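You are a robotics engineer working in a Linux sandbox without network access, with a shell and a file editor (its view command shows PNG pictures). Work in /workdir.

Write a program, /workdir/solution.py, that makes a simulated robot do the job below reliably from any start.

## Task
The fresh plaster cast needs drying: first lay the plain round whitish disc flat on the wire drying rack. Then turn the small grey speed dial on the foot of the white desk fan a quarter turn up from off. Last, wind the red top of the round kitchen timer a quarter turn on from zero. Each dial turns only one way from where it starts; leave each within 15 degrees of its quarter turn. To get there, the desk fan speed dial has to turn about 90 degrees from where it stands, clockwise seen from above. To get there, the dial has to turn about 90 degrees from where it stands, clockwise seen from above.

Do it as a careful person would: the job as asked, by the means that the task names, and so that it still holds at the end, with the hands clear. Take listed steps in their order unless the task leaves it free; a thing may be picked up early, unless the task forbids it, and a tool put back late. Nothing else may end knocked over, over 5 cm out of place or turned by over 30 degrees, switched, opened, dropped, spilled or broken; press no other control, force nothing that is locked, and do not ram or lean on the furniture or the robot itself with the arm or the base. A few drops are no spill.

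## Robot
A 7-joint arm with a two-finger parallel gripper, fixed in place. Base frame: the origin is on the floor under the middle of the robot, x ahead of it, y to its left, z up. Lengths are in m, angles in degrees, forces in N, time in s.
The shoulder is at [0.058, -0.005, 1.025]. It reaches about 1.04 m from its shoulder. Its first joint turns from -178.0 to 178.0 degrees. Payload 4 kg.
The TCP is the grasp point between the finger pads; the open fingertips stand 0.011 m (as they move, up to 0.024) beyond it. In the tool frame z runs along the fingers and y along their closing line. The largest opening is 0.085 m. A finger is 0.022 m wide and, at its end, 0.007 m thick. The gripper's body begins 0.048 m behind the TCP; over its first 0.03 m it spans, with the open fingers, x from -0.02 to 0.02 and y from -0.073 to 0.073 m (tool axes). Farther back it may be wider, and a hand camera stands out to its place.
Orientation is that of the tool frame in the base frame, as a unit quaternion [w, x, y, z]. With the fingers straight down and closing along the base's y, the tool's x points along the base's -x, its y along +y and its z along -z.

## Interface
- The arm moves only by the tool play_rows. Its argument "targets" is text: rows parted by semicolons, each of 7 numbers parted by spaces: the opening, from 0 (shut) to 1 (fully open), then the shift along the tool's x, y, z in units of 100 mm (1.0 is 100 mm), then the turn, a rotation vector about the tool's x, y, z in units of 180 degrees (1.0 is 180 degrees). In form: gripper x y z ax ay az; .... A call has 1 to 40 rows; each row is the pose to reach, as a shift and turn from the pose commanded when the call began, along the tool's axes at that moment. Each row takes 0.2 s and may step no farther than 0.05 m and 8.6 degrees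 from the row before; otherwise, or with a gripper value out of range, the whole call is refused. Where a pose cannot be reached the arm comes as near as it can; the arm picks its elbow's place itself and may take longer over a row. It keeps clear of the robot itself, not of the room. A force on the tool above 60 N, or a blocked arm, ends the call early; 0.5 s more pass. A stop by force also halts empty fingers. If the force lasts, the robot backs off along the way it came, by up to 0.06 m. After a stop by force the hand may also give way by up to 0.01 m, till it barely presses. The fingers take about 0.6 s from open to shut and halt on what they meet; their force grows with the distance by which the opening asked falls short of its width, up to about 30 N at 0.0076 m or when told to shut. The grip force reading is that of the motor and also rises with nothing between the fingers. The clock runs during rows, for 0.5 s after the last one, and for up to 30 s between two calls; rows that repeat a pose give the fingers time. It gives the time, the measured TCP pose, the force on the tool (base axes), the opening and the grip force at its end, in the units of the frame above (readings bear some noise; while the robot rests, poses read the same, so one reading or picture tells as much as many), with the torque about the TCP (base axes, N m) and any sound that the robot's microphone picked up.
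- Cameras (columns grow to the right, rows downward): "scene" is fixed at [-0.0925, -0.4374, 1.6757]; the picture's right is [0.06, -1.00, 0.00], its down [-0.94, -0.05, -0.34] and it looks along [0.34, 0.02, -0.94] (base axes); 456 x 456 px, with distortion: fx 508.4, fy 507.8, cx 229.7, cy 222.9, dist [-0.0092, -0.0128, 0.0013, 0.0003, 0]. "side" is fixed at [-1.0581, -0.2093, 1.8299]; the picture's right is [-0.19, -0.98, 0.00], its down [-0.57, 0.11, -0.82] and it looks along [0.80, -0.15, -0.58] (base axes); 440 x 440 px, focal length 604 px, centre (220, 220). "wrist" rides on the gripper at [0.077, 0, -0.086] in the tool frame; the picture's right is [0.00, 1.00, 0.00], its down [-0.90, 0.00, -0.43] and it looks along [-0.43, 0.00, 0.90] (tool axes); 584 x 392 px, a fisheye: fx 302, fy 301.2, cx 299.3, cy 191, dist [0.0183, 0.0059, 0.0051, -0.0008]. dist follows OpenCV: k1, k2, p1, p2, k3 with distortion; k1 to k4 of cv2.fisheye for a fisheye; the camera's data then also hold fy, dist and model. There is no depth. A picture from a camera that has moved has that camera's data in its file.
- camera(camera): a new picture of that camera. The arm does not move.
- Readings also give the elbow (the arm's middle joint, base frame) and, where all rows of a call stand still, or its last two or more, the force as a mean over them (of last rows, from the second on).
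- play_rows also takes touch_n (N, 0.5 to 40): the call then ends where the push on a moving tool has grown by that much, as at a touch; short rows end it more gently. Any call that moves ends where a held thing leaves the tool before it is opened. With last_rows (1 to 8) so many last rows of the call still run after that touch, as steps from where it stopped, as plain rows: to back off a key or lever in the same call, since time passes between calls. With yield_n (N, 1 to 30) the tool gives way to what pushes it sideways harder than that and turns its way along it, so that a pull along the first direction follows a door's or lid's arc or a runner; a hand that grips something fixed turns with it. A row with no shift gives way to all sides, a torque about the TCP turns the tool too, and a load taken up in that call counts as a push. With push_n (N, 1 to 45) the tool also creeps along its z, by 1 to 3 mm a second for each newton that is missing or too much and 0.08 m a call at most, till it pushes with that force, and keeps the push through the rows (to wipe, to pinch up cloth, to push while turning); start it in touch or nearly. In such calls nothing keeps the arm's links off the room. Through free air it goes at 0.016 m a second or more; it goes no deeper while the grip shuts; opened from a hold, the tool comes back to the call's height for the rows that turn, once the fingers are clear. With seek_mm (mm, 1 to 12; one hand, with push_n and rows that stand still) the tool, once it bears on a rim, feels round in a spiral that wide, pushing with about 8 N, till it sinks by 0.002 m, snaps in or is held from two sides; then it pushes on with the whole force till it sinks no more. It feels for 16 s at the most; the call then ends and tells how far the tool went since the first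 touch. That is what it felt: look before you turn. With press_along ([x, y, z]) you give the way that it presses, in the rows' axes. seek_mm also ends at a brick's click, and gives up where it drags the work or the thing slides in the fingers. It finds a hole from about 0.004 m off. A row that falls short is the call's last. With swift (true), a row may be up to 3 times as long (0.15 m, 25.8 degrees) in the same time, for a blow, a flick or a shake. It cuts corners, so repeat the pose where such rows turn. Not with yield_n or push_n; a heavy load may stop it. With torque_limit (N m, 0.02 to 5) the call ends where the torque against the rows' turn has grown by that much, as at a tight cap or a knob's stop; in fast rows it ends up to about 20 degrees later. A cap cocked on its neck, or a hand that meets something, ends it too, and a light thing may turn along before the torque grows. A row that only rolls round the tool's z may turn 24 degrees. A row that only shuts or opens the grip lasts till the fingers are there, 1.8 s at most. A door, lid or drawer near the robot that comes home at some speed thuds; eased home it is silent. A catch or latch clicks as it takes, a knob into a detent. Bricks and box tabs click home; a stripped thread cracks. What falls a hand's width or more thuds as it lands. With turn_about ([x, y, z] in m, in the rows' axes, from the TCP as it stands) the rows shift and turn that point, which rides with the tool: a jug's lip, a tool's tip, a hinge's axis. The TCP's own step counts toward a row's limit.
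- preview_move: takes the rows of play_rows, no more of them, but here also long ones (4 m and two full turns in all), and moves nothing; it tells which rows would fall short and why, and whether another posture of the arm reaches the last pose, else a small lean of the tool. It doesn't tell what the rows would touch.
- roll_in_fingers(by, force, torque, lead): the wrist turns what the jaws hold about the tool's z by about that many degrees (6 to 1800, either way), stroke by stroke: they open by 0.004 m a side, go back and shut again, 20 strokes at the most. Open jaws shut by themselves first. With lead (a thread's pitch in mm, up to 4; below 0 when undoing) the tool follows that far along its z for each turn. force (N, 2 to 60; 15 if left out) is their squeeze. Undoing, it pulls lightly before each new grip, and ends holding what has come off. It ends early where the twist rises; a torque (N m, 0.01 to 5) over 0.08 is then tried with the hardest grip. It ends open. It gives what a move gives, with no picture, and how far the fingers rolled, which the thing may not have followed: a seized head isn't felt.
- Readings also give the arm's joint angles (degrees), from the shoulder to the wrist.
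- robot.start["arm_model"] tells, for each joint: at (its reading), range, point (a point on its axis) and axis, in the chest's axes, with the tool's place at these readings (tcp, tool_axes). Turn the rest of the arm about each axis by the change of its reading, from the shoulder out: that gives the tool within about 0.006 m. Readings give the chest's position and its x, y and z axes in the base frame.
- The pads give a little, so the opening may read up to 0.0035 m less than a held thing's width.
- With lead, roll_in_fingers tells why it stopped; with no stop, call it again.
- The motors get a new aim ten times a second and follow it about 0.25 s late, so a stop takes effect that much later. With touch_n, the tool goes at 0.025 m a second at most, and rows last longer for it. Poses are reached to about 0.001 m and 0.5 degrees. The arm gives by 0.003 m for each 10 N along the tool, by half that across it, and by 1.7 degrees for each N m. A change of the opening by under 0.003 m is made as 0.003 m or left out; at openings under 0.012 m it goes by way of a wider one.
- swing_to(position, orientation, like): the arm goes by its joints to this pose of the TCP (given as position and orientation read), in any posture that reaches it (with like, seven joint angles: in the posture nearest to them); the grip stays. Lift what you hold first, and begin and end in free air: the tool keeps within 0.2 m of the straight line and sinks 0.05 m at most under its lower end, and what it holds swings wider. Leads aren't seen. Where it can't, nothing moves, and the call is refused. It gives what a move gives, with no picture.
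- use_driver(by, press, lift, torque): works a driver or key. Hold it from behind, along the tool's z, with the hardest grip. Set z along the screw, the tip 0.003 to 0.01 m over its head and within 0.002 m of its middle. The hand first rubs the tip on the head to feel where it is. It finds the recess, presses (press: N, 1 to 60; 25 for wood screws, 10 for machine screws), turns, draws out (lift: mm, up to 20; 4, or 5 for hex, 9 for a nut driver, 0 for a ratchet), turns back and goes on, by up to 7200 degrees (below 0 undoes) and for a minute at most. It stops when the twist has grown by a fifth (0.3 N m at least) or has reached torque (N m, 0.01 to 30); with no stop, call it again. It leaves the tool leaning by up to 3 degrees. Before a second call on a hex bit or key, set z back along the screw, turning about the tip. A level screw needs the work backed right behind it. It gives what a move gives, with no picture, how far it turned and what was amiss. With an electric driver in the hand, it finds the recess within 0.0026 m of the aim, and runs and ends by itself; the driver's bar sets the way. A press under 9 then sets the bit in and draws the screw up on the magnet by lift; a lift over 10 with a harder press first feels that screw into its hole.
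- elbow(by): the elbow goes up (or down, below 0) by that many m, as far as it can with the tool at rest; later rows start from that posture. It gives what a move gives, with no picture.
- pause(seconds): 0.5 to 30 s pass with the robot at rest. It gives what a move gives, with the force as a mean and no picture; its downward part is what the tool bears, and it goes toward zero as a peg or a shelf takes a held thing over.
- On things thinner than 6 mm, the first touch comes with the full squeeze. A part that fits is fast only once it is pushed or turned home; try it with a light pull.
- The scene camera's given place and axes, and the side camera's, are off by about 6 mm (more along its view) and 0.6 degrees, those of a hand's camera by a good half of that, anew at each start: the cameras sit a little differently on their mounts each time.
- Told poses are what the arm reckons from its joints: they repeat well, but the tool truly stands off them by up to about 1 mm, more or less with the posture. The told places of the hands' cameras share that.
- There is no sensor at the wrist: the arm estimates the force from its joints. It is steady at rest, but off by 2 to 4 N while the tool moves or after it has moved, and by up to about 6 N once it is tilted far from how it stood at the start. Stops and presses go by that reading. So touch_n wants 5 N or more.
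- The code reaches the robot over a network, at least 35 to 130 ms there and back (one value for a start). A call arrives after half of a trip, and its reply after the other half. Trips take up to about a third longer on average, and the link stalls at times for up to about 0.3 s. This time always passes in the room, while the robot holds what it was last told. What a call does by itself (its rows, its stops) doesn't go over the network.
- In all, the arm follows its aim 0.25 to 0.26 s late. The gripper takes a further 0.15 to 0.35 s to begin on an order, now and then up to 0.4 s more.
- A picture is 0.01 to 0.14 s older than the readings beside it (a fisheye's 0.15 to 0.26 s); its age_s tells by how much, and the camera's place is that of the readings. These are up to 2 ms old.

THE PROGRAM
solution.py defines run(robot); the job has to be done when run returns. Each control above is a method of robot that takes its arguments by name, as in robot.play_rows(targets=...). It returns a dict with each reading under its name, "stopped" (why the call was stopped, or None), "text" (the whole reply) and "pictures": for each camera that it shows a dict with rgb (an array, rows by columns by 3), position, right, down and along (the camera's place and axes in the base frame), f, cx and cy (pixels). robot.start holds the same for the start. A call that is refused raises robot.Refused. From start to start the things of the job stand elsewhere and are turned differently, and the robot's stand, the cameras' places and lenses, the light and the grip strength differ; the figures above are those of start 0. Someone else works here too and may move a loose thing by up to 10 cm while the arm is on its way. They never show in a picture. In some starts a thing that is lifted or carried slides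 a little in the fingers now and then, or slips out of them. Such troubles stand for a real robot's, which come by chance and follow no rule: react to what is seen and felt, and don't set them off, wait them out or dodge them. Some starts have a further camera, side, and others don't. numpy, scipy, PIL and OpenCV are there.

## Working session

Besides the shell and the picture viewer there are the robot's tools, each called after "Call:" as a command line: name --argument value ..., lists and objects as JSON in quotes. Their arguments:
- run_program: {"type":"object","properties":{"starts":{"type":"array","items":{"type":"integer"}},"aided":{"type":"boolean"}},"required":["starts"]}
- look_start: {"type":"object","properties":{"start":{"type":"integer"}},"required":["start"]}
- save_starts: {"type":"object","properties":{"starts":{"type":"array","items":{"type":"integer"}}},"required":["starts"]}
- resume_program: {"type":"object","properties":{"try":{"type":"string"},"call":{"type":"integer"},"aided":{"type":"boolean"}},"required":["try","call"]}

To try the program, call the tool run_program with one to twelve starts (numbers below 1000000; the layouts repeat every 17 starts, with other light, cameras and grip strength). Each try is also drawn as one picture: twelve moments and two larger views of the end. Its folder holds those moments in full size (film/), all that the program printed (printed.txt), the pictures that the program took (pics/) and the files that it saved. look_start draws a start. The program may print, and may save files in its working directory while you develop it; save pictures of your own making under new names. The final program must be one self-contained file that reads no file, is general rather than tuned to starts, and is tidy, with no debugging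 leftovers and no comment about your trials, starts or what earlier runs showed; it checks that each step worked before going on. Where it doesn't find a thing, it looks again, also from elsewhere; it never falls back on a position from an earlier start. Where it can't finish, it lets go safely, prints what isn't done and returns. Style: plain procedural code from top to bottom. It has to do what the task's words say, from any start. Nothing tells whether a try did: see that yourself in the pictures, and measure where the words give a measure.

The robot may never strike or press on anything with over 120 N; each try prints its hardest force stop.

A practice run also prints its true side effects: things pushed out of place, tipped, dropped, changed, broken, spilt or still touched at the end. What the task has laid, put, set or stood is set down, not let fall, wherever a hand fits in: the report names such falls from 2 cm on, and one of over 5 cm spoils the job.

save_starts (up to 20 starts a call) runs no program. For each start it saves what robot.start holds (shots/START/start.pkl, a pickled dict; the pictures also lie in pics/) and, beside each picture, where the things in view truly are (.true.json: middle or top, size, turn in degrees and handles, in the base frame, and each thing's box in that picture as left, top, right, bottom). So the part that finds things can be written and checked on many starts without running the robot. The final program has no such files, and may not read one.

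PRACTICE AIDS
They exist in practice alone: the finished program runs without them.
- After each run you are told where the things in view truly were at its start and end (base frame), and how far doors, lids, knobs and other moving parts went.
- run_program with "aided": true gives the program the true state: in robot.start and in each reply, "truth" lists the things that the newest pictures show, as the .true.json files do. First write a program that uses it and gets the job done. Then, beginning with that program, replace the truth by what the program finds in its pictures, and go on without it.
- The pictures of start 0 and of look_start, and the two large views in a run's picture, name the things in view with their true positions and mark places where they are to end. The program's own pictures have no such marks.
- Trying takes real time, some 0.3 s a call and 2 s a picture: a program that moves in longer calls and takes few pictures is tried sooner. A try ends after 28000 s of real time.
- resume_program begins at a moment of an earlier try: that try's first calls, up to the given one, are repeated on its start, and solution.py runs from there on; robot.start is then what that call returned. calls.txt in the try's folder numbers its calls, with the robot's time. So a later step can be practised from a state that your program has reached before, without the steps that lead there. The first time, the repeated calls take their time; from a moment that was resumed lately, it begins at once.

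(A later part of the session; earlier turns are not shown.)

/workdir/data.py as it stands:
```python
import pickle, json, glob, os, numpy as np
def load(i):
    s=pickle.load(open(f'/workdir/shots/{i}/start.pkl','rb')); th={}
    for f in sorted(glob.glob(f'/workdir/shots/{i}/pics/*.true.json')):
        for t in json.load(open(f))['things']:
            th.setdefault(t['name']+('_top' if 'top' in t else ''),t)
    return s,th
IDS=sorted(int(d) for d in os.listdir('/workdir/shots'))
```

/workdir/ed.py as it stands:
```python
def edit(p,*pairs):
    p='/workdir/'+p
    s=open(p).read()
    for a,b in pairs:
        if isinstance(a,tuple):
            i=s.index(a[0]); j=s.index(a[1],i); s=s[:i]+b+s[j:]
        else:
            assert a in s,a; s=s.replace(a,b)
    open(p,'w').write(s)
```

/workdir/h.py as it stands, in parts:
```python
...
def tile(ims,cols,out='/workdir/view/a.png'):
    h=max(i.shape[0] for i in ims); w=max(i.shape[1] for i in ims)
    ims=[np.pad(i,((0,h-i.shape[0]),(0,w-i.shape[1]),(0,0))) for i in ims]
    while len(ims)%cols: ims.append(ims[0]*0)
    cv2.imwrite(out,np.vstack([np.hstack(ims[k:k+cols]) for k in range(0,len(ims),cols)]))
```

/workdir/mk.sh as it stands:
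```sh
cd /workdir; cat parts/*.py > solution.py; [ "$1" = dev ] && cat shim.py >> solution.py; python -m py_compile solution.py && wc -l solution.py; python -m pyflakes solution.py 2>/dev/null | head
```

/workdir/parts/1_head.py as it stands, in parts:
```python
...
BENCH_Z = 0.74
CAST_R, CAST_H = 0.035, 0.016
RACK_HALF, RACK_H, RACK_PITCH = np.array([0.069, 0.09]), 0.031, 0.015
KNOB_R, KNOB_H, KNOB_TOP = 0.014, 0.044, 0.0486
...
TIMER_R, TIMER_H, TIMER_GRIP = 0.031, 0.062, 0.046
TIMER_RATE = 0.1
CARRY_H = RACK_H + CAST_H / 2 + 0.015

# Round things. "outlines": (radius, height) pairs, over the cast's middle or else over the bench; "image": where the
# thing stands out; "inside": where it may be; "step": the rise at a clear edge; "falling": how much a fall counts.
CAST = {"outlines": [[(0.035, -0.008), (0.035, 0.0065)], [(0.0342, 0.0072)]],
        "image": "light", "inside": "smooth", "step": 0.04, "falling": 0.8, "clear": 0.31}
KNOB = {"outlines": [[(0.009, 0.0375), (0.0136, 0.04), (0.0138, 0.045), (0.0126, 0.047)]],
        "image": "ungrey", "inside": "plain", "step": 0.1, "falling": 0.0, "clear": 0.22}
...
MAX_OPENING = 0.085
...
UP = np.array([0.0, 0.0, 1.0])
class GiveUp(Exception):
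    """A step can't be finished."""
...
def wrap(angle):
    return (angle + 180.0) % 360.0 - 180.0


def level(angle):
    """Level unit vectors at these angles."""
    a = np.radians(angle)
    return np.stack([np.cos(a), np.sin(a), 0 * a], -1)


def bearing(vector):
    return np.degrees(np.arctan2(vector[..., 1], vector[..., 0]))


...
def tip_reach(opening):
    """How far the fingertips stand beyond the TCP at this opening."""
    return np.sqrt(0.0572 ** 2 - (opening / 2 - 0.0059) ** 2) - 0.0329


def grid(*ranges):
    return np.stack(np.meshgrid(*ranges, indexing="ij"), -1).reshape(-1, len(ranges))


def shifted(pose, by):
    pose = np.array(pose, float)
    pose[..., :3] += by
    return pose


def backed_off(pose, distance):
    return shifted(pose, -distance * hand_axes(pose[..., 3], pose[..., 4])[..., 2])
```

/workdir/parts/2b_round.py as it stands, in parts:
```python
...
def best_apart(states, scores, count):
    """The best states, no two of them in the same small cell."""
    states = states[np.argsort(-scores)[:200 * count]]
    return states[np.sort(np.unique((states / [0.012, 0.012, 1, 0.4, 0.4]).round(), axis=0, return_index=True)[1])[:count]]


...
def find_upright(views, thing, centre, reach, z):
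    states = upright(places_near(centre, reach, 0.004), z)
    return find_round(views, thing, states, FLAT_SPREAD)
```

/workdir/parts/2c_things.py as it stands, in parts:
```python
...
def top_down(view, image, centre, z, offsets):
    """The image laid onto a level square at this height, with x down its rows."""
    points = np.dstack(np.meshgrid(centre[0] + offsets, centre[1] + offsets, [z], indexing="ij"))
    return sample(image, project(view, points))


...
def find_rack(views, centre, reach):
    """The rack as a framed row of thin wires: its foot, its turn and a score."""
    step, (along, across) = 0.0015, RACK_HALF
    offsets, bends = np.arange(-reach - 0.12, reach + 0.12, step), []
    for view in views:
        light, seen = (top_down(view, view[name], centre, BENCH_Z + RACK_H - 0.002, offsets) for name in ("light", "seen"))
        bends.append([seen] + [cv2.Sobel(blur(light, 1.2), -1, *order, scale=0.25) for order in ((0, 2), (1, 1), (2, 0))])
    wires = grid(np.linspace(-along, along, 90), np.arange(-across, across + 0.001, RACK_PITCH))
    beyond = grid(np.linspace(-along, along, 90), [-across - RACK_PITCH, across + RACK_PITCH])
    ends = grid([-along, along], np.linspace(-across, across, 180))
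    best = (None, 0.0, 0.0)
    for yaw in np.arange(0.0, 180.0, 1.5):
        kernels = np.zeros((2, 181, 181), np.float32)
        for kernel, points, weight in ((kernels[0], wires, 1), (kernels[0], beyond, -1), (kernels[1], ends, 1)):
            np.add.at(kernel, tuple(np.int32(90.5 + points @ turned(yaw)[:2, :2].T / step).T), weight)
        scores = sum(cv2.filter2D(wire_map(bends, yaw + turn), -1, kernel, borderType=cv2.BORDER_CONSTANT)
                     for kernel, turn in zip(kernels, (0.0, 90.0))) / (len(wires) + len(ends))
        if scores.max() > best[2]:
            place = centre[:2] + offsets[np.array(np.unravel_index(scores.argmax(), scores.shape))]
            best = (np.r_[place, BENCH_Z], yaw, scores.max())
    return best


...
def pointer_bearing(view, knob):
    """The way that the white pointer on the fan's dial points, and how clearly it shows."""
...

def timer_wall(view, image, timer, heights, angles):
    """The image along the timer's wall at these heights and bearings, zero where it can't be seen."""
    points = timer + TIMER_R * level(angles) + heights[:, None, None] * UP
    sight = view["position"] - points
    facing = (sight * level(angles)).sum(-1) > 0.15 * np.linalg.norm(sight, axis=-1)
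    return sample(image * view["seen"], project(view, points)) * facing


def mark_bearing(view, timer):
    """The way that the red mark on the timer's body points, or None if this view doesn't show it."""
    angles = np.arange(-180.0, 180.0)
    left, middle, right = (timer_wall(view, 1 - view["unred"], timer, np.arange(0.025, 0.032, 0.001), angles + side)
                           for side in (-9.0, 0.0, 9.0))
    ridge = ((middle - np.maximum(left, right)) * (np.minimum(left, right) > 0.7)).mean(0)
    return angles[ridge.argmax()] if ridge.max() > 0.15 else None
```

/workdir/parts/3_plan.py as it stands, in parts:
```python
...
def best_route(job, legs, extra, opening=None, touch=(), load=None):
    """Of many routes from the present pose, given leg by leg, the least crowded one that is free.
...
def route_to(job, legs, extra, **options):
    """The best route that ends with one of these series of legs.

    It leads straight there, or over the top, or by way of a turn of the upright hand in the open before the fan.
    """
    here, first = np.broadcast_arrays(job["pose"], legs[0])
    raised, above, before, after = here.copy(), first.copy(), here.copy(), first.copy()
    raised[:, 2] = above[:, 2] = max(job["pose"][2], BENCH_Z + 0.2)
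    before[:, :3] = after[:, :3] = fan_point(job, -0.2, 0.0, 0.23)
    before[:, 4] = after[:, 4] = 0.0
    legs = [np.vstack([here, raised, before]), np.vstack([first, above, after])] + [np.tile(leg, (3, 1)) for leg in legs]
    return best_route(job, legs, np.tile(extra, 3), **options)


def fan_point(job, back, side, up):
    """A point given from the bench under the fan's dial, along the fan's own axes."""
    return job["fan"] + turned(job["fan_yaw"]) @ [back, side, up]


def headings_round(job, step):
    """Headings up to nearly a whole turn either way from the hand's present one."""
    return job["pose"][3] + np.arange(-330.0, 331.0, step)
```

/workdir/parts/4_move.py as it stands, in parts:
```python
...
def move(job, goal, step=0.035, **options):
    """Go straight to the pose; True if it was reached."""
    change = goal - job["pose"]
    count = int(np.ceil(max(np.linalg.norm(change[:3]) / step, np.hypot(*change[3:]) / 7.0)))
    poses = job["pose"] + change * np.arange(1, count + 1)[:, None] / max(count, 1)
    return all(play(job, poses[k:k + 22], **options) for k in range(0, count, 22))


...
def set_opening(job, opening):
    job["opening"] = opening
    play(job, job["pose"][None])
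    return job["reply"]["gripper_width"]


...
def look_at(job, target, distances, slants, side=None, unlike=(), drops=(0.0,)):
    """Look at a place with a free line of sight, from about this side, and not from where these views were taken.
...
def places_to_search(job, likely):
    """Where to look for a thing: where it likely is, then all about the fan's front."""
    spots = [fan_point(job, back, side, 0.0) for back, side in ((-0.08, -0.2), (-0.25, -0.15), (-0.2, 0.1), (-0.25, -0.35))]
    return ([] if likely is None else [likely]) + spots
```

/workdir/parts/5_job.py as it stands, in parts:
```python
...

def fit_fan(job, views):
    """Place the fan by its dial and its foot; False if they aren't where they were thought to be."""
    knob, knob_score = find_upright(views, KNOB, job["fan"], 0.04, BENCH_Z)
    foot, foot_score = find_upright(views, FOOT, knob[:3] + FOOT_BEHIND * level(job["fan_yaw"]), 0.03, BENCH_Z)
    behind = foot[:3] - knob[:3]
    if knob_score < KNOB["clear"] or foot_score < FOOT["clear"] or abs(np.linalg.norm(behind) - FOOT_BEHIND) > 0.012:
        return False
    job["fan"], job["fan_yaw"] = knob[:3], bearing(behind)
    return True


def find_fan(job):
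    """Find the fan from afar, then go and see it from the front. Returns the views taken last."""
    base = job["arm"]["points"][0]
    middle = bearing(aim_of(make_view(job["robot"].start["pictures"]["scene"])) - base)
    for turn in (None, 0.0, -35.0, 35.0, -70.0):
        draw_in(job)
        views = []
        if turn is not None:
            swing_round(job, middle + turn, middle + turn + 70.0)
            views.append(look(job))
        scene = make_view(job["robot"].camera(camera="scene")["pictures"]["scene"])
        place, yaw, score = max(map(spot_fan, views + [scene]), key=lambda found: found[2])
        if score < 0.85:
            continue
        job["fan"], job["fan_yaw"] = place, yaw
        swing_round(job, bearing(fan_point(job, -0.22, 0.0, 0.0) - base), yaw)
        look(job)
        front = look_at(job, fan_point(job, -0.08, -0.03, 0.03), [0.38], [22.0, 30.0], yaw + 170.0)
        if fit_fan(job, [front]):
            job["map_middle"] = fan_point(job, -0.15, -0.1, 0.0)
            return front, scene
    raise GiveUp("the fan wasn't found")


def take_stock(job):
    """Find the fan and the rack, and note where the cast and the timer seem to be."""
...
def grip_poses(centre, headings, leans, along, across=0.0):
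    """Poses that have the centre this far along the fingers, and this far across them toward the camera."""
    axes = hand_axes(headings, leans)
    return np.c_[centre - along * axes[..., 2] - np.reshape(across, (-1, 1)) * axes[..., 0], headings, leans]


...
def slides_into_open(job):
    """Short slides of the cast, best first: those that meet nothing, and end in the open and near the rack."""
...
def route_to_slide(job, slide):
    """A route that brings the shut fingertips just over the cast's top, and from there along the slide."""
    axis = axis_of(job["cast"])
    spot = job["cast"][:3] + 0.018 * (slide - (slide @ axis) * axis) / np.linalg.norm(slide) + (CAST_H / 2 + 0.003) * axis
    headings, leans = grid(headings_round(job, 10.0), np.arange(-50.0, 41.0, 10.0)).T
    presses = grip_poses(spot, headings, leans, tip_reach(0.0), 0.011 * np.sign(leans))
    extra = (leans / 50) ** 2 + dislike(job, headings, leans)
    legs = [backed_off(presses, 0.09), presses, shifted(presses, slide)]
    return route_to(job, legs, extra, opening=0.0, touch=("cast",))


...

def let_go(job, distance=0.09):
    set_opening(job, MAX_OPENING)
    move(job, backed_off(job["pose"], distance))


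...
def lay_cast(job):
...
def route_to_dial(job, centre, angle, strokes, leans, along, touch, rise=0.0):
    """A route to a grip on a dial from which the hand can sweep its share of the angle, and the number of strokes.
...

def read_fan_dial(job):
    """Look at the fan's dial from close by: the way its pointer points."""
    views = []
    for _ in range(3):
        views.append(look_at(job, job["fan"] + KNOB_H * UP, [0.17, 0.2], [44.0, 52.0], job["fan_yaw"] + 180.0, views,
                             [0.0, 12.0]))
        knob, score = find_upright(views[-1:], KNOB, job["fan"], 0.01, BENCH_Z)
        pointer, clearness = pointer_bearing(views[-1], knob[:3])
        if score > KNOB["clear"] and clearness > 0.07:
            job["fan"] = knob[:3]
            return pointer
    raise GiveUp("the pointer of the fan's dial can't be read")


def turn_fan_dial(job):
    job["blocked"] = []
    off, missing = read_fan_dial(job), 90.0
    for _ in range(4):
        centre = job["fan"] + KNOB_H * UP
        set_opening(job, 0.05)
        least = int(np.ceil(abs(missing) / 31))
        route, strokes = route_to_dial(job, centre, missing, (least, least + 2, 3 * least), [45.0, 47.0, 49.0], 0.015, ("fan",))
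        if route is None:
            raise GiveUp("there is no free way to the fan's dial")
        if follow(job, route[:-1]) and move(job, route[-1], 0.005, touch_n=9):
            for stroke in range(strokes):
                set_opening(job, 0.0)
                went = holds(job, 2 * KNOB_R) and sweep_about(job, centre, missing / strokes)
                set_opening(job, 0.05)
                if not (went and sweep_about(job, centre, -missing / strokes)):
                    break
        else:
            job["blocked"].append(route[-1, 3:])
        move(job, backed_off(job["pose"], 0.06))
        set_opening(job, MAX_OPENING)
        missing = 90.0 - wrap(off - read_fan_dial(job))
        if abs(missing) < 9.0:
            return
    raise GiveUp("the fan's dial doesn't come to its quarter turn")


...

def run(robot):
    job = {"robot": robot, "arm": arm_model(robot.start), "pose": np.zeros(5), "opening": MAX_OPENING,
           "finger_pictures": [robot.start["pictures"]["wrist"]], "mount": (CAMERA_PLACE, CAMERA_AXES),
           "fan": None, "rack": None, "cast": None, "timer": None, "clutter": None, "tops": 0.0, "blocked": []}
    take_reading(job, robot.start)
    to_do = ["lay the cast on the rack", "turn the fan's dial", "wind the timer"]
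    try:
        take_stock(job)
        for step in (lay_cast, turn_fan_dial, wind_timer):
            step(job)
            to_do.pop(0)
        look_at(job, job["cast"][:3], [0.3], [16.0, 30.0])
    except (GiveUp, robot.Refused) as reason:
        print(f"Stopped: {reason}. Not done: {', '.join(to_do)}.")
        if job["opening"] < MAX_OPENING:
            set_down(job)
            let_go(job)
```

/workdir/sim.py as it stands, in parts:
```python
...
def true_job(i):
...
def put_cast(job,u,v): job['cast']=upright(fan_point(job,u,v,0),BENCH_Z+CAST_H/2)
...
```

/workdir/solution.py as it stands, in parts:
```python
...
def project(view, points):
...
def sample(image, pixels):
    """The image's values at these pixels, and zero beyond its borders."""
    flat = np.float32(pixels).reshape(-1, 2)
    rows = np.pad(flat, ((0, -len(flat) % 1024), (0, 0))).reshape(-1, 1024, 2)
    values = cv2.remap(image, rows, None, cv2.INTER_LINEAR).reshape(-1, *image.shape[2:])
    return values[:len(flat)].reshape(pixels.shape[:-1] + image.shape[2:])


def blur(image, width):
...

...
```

```bash
cd /workdir && cat > s_t.py <<'E'
from sim import *
job=true_job(13); p0=job['pose']
for u,v in((.125,-.185),(.14,-.185),(.14,-.2)):
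    put_cast(job,u,v)
    S=slides_into_open(job); print(u,v,[(round(np.linalg.norm(s),2),round(wrap(bearing(s)-job['fan_yaw']))) for s in S[:8]])
    slide=S[0]; axis=UP
    spot = job["cast"][:3] + 0.018 * slide/np.linalg.norm(slide) + (CAST_H / 2 + 0.003) * axis
    headings, leans = grid(headings_round(job, 5.0), np.arange(-70.0, 51.0, 5.0)).T
    presses = grip_poses(spot, headings, leans, tip_reach(0.0), 0.011 * np.sign(leans))
    r=route_to(job,[backed_off(presses, 0.09), presses, shifted(presses, slide)],(leans/50)**2,opening=0.0,touch=('cast',))
    print(None if r is None else r[-1], route_to_slide(job,slide) is not None)
E
python s_t.py
```

```text
0.125 -0.185 [(np.float64(0.07), -180), (np.float64(0.1), -180), (np.float64(0.04), -180), (np.float64(0.1), 165), (np.float64(0.04), -165), (np.float64(0.04), 165), (np.float64(0.07), 165), (np.float64(0.07), -165)]
[  0.319  -0.668   0.783 -10.     50.   ] False
0.14 -0.185 [(np.float64(0.1), -180), (np.float64(0.07), -180), (np.float64(0.04), -180), (np.float64(0.04), -165), (np.float64(0.04), 165), (np.float64(0.1), 165), (np.float64(0.07), 165), (np.float64(0.07), -165)]
[  0.304  -0.668   0.783 -10.     50.   ] False
0.14 -0.2 [(np.float64(0.1), 165), (np.float64(0.07), 165), (np.float64(0.1), -180), (np.float64(0.04), 150), (np.float64(0.04), 165), (np.float64(0.07), -180), (np.float64(0.04), 135), (np.float64(0.04), -180)]
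[  0.308  -0.652   0.783 -10.     50.   ] False
```

```bash
cd /workdir && python - <<'E'
from ed import edit
edit('parts/5_job.py',
('''    spot = job["cast"][:3] + 0.018 * (slide - (slide @ axis) * axis) / np.linalg.norm(slide) + (CAST_H / 2 + 0.003) * axis
    headings, leans = grid(headings_round(job, 10.0), np.arange(-50.0, 41.0, 10.0)).T
''','''    ahead = (slide - (slide @ axis) * axis) / np.linalg.norm(slide)
    spot = job["cast"][:3] + 0.018 * ahead + (CAST_H / 2 + 0.003) * axis
    headings, leans = grid(headings_round(job, 10.0), np.arange(-50.0, 51.0, 10.0)).T
'''),
('''def fit_fan(job, views):
    """Place the fan by its dial and its foot; False if they aren't where they were thought to be."""
    knob, knob_score = find_upright(views, KNOB, job["fan"], 0.04, BENCH_Z)
''','''def fit_fan(job, views, reach):
    """Place the fan by its dial and its foot; False if they aren't within reach of where they were thought to be."""
    knob, knob_score = find_upright(views, KNOB, job["fan"], reach, BENCH_Z)
'''),
('fit_fan(job, [front])','fit_fan(job, [front], 0.04)'),
('''def let_go(job, distance=0.09):
    set_opening(job, MAX_OPENING)
    move(job, backed_off(job["pose"], distance))''','''def let_go(job):
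    set_opening(job, MAX_OPENING)
    move(job, backed_off(job["pose"], 0.09))'''),
(('def read_fan_dial(job):','def turn_fan_dial'),'''def read_fan_dial(job):
    """Look at the fan's dial from close by: the way its pointer points."""
    views = []
    for _ in range(4):
        view = look_at(job, job["fan"] + KNOB_H * UP, [0.17, 0.2], [44.0, 52.0], job["fan_yaw"] + 180.0,
                       unlike=views, drops=[0.0, 12.0])
        knob, score = find_upright([view], KNOB, job["fan"], 0.01, BENCH_Z)
        pointer, clearness = pointer_bearing(view, knob[:3])
        if score > KNOB["clear"] and clearness > 0.07:
            job["fan"] = knob[:3]
            return pointer
        views.append(view)
        fit_fan(job, views, 0.12)
    raise GiveUp("the pointer of the fan's dial can't be read")


'''),
('''        route, strokes = route_to_dial(job, centre, missing, (least, least + 2, 3 * least), [45.0, 47.0, 49.0], 0.015, ("fan",))
''','''        route, strokes = route_to_dial(job, centre, missing, (least, least + 2, 3 * least), [45.0, 47.0, 49.0],
                                       0.015, ("fan",))
'''),
('''def run(robot):''','''def stand_clear(job):
    """End with the hand well above the rack, and see that the cast still lies there."""
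    view = look_at(job, job["cast"][:3], [0.3], [16.0, 30.0])
    if find_upright([view], CAST, job["cast"], 0.012, job["cast"][2])[1] < CAST["clear"]:
        lay_cast(job)


def run(robot):'''),
('''    to_do = ["lay the cast on the rack", "turn the fan's dial", "wind the timer"]
    try:
        take_stock(job)
        for step in (lay_cast, turn_fan_dial, wind_timer):
            step(job)
            to_do.pop(0)
        look_at(job, job["cast"][:3], [0.3], [16.0, 30.0])
''','''    to_do = ["lay the cast on the rack", "turn the fan's dial", "wind the timer", "leave the cast on the rack"]
    try:
        take_stock(job)
        for step in (lay_cast, turn_fan_dial, wind_timer, stand_clear):
            step(job)
            to_do.pop(0)
'''))
edit('parts/2b_round.py',('''    return states[np.sort(np.unique((states / [0.012, 0.012, 1, 0.4, 0.4]).round(), axis=0, return_index=True)[1])[:count]]
''','''    _, first = np.unique((states / [0.012, 0.012, 1, 0.4, 0.4]).round(), axis=0, return_index=True)
    return states[np.sort(first)[:count]]
'''))
edit('parts/2c_things.py',('''        light, seen = (top_down(view, view[name], centre, BENCH_Z + RACK_H - 0.002, offsets) for name in ("light", "seen"))
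        bends.append([seen] + [cv2.Sobel(blur(light, 1.2), -1, *order, scale=0.25) for order in ((0, 2), (1, 1), (2, 0))])
''','''        seen = top_down(view, view["seen"], centre, BENCH_Z + RACK_H - 0.002, offsets)
        light = blur(top_down(view, view["light"], centre, BENCH_Z + RACK_H - 0.002, offsets), 1.2)
        bends.append([seen] + [cv2.Sobel(light, -1, *order, scale=0.25) for order in ((0, 2), (1, 1), (2, 0))])
'''),
(('def timer_wall(','    ridge = ((middle'),'''def timer_wall(view, timer, angles):
    """How red the timer's body is at these bearings, just under its top; zero where it can't be seen."""
    points = timer + TIMER_R * level(angles) + np.arange(0.025, 0.032, 0.001)[:, None, None] * UP
    sight = view["position"] - points
    facing = (sight * level(angles)).sum(-1) > 0.15 * np.linalg.norm(sight, axis=-1)
    return sample((1 - view["unred"]) * view["seen"], project(view, points)) * facing


def mark_bearing(view, timer):
    """The way that the red mark on the timer's body points, or None if this view doesn't show it."""
    angles = np.arange(-180.0, 180.0)
    left, middle, right = (timer_wall(view, timer, angles + side) for side in (-9.0, 0.0, 9.0))
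'''))
edit('parts/3_plan.py',('''    legs = [np.vstack([here, raised, before]), np.vstack([first, above, after])] + [np.tile(leg, (3, 1)) for leg in legs]
    return best_route(job, legs, np.tile(extra, 3), **options)''','''    ways = [np.vstack([here, raised, before]), np.vstack([first, above, after])]
    return best_route(job, ways + [np.tile(leg, (3, 1)) for leg in legs], np.tile(extra, 3), **options)'''))
edit('parts/4_move.py',('''    spots = [fan_point(job, back, side, 0.0) for back, side in ((-0.08, -0.2), (-0.25, -0.15), (-0.2, 0.1), (-0.25, -0.35))]
    return ([] if likely is None else [likely]) + spots''','''    around = ((-0.08, -0.2), (-0.25, -0.15), (-0.2, 0.1), (-0.25, -0.35))
    return ([] if likely is None else [likely]) + [fan_point(job, back, side, 0.0) for back, side in around]'''))
edit('parts/1_head.py',('TIMER_RATE = 0.1\n',''),('CARRY_H = RACK_H + CAST_H / 2 + 0.015\n','CARRY_H = RACK_H + CAST_H / 2 + 0.015\nTIMER_RATE = 360.0 / 3600.0\n'))
import glob
for f in glob.glob('parts/*.py'):
    s=open(f).read().strip('\n')+'\n'
    open(f,'w').write(s if '1_head' in f else '\n\n'+s)
E
sh mk.sh; awk 'length>120{print FILENAME":"FNR": "length}' solution.py; python -m pycodestyle --max-line-length=120 solution.py 2>&1 | head; sed -n 1,45p solution.py
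```

```text
1169 solution.py
python3.13: No module named pycodestyle
"""Lay the plaster cast on the drying rack, turn the fan's dial, wind the timer.

Lengths are in m and angles in degrees. A pose is [x, y, z, heading, lean]:
heading is the way the hand camera faces, lean tips the fingers toward it, and
the fingers always close along a level line.
"""
import cv2
import numpy as np
from scipy import ndimage
from scipy.optimize import least_squares
from scipy.spatial.transform import Rotation

# Sizes of the things.
BENCH_Z = 0.74
CAST_R, CAST_H = 0.035, 0.016
RACK_HALF, RACK_H, RACK_PITCH = np.array([0.069, 0.09]), 0.031, 0.015
KNOB_R, KNOB_H, KNOB_TOP = 0.014, 0.044, 0.0486
FOOT_R, FOOT_H, FOOT_BEHIND = 0.105, 0.027, 0.062
HUB_H, CAGE_R = 0.266, 0.131
TIMER_R, TIMER_H, TIMER_GRIP = 0.031, 0.062, 0.046
CARRY_H = RACK_H + CAST_H / 2 + 0.015
TIMER_RATE = 360.0 / 3600.0

# Round things. "outlines": (radius, height) pairs, over the cast's middle or else over the bench; "image": where the
# thing stands out; "inside": where it may be; "step": the rise at a clear edge; "falling": how much a fall counts.
CAST = {"outlines": [[(0.035, -0.008), (0.035, 0.0065)], [(0.0342, 0.0072)]],
        "image": "light", "inside": "smooth", "step": 0.04, "falling": 0.8, "clear": 0.31}
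KNOB = {"outlines": [[(0.009, 0.0375), (0.0136, 0.04), (0.0138, 0.045), (0.0126, 0.047)]],
        "image": "ungrey", "inside": "plain", "step": 0.1, "falling": 0.0, "clear": 0.22}
FOOT = {"outlines": [[(0.1, 0.0), (0.1043, 0.0104), (0.097, 0.019), (0.0903, 0.0256)]],
        "image": "light", "inside": "plain", "step": 0.04, "falling": 1.0, "clear": 0.28}
TIMER = {"outlines": [[(0.0301, 0.049), (0.0289, 0.0546), (0.0276, 0.0571), (0.015, 0.06)]],
         "image": "unred", "inside": "red", "step": 0.25, "falling": 0.0, "clear": 0.25}
RACK_CLEAR = 0.33
FLAT_SPREAD = np.array([0.004, 0.004, 0.0, 0.0, 0.0])

MAX_OPENING = 0.085
CAMERA_PLACE = np.array([0.077, 0.0, -0.086])
CAMERA_AXES = np.array([[0, 1, 0], [-0.9026, 0, -0.4305], [-0.4305, 0, 0.9026]]).T
MAP_STEP = 0.004
MAP_OFFSETS = np.arange(-0.44, 0.44, MAP_STEP)
UP = np.array([0.0, 0.0, 1.0])


class GiveUp(Exception):
```

```bash
cd /workdir && sh mk.sh dev && python - <<'E'
print([(n,n%17) for n in (131,132,133,135,142,143,145,148,149,150,152,147)])
E
```

```text
1221 solution.py
[(131, 12), (132, 13), (133, 14), (135, 16), (142, 6), (143, 7), (145, 9), (148, 12), (149, 13), (150, 14), (152, 16), (147, 11)]
```

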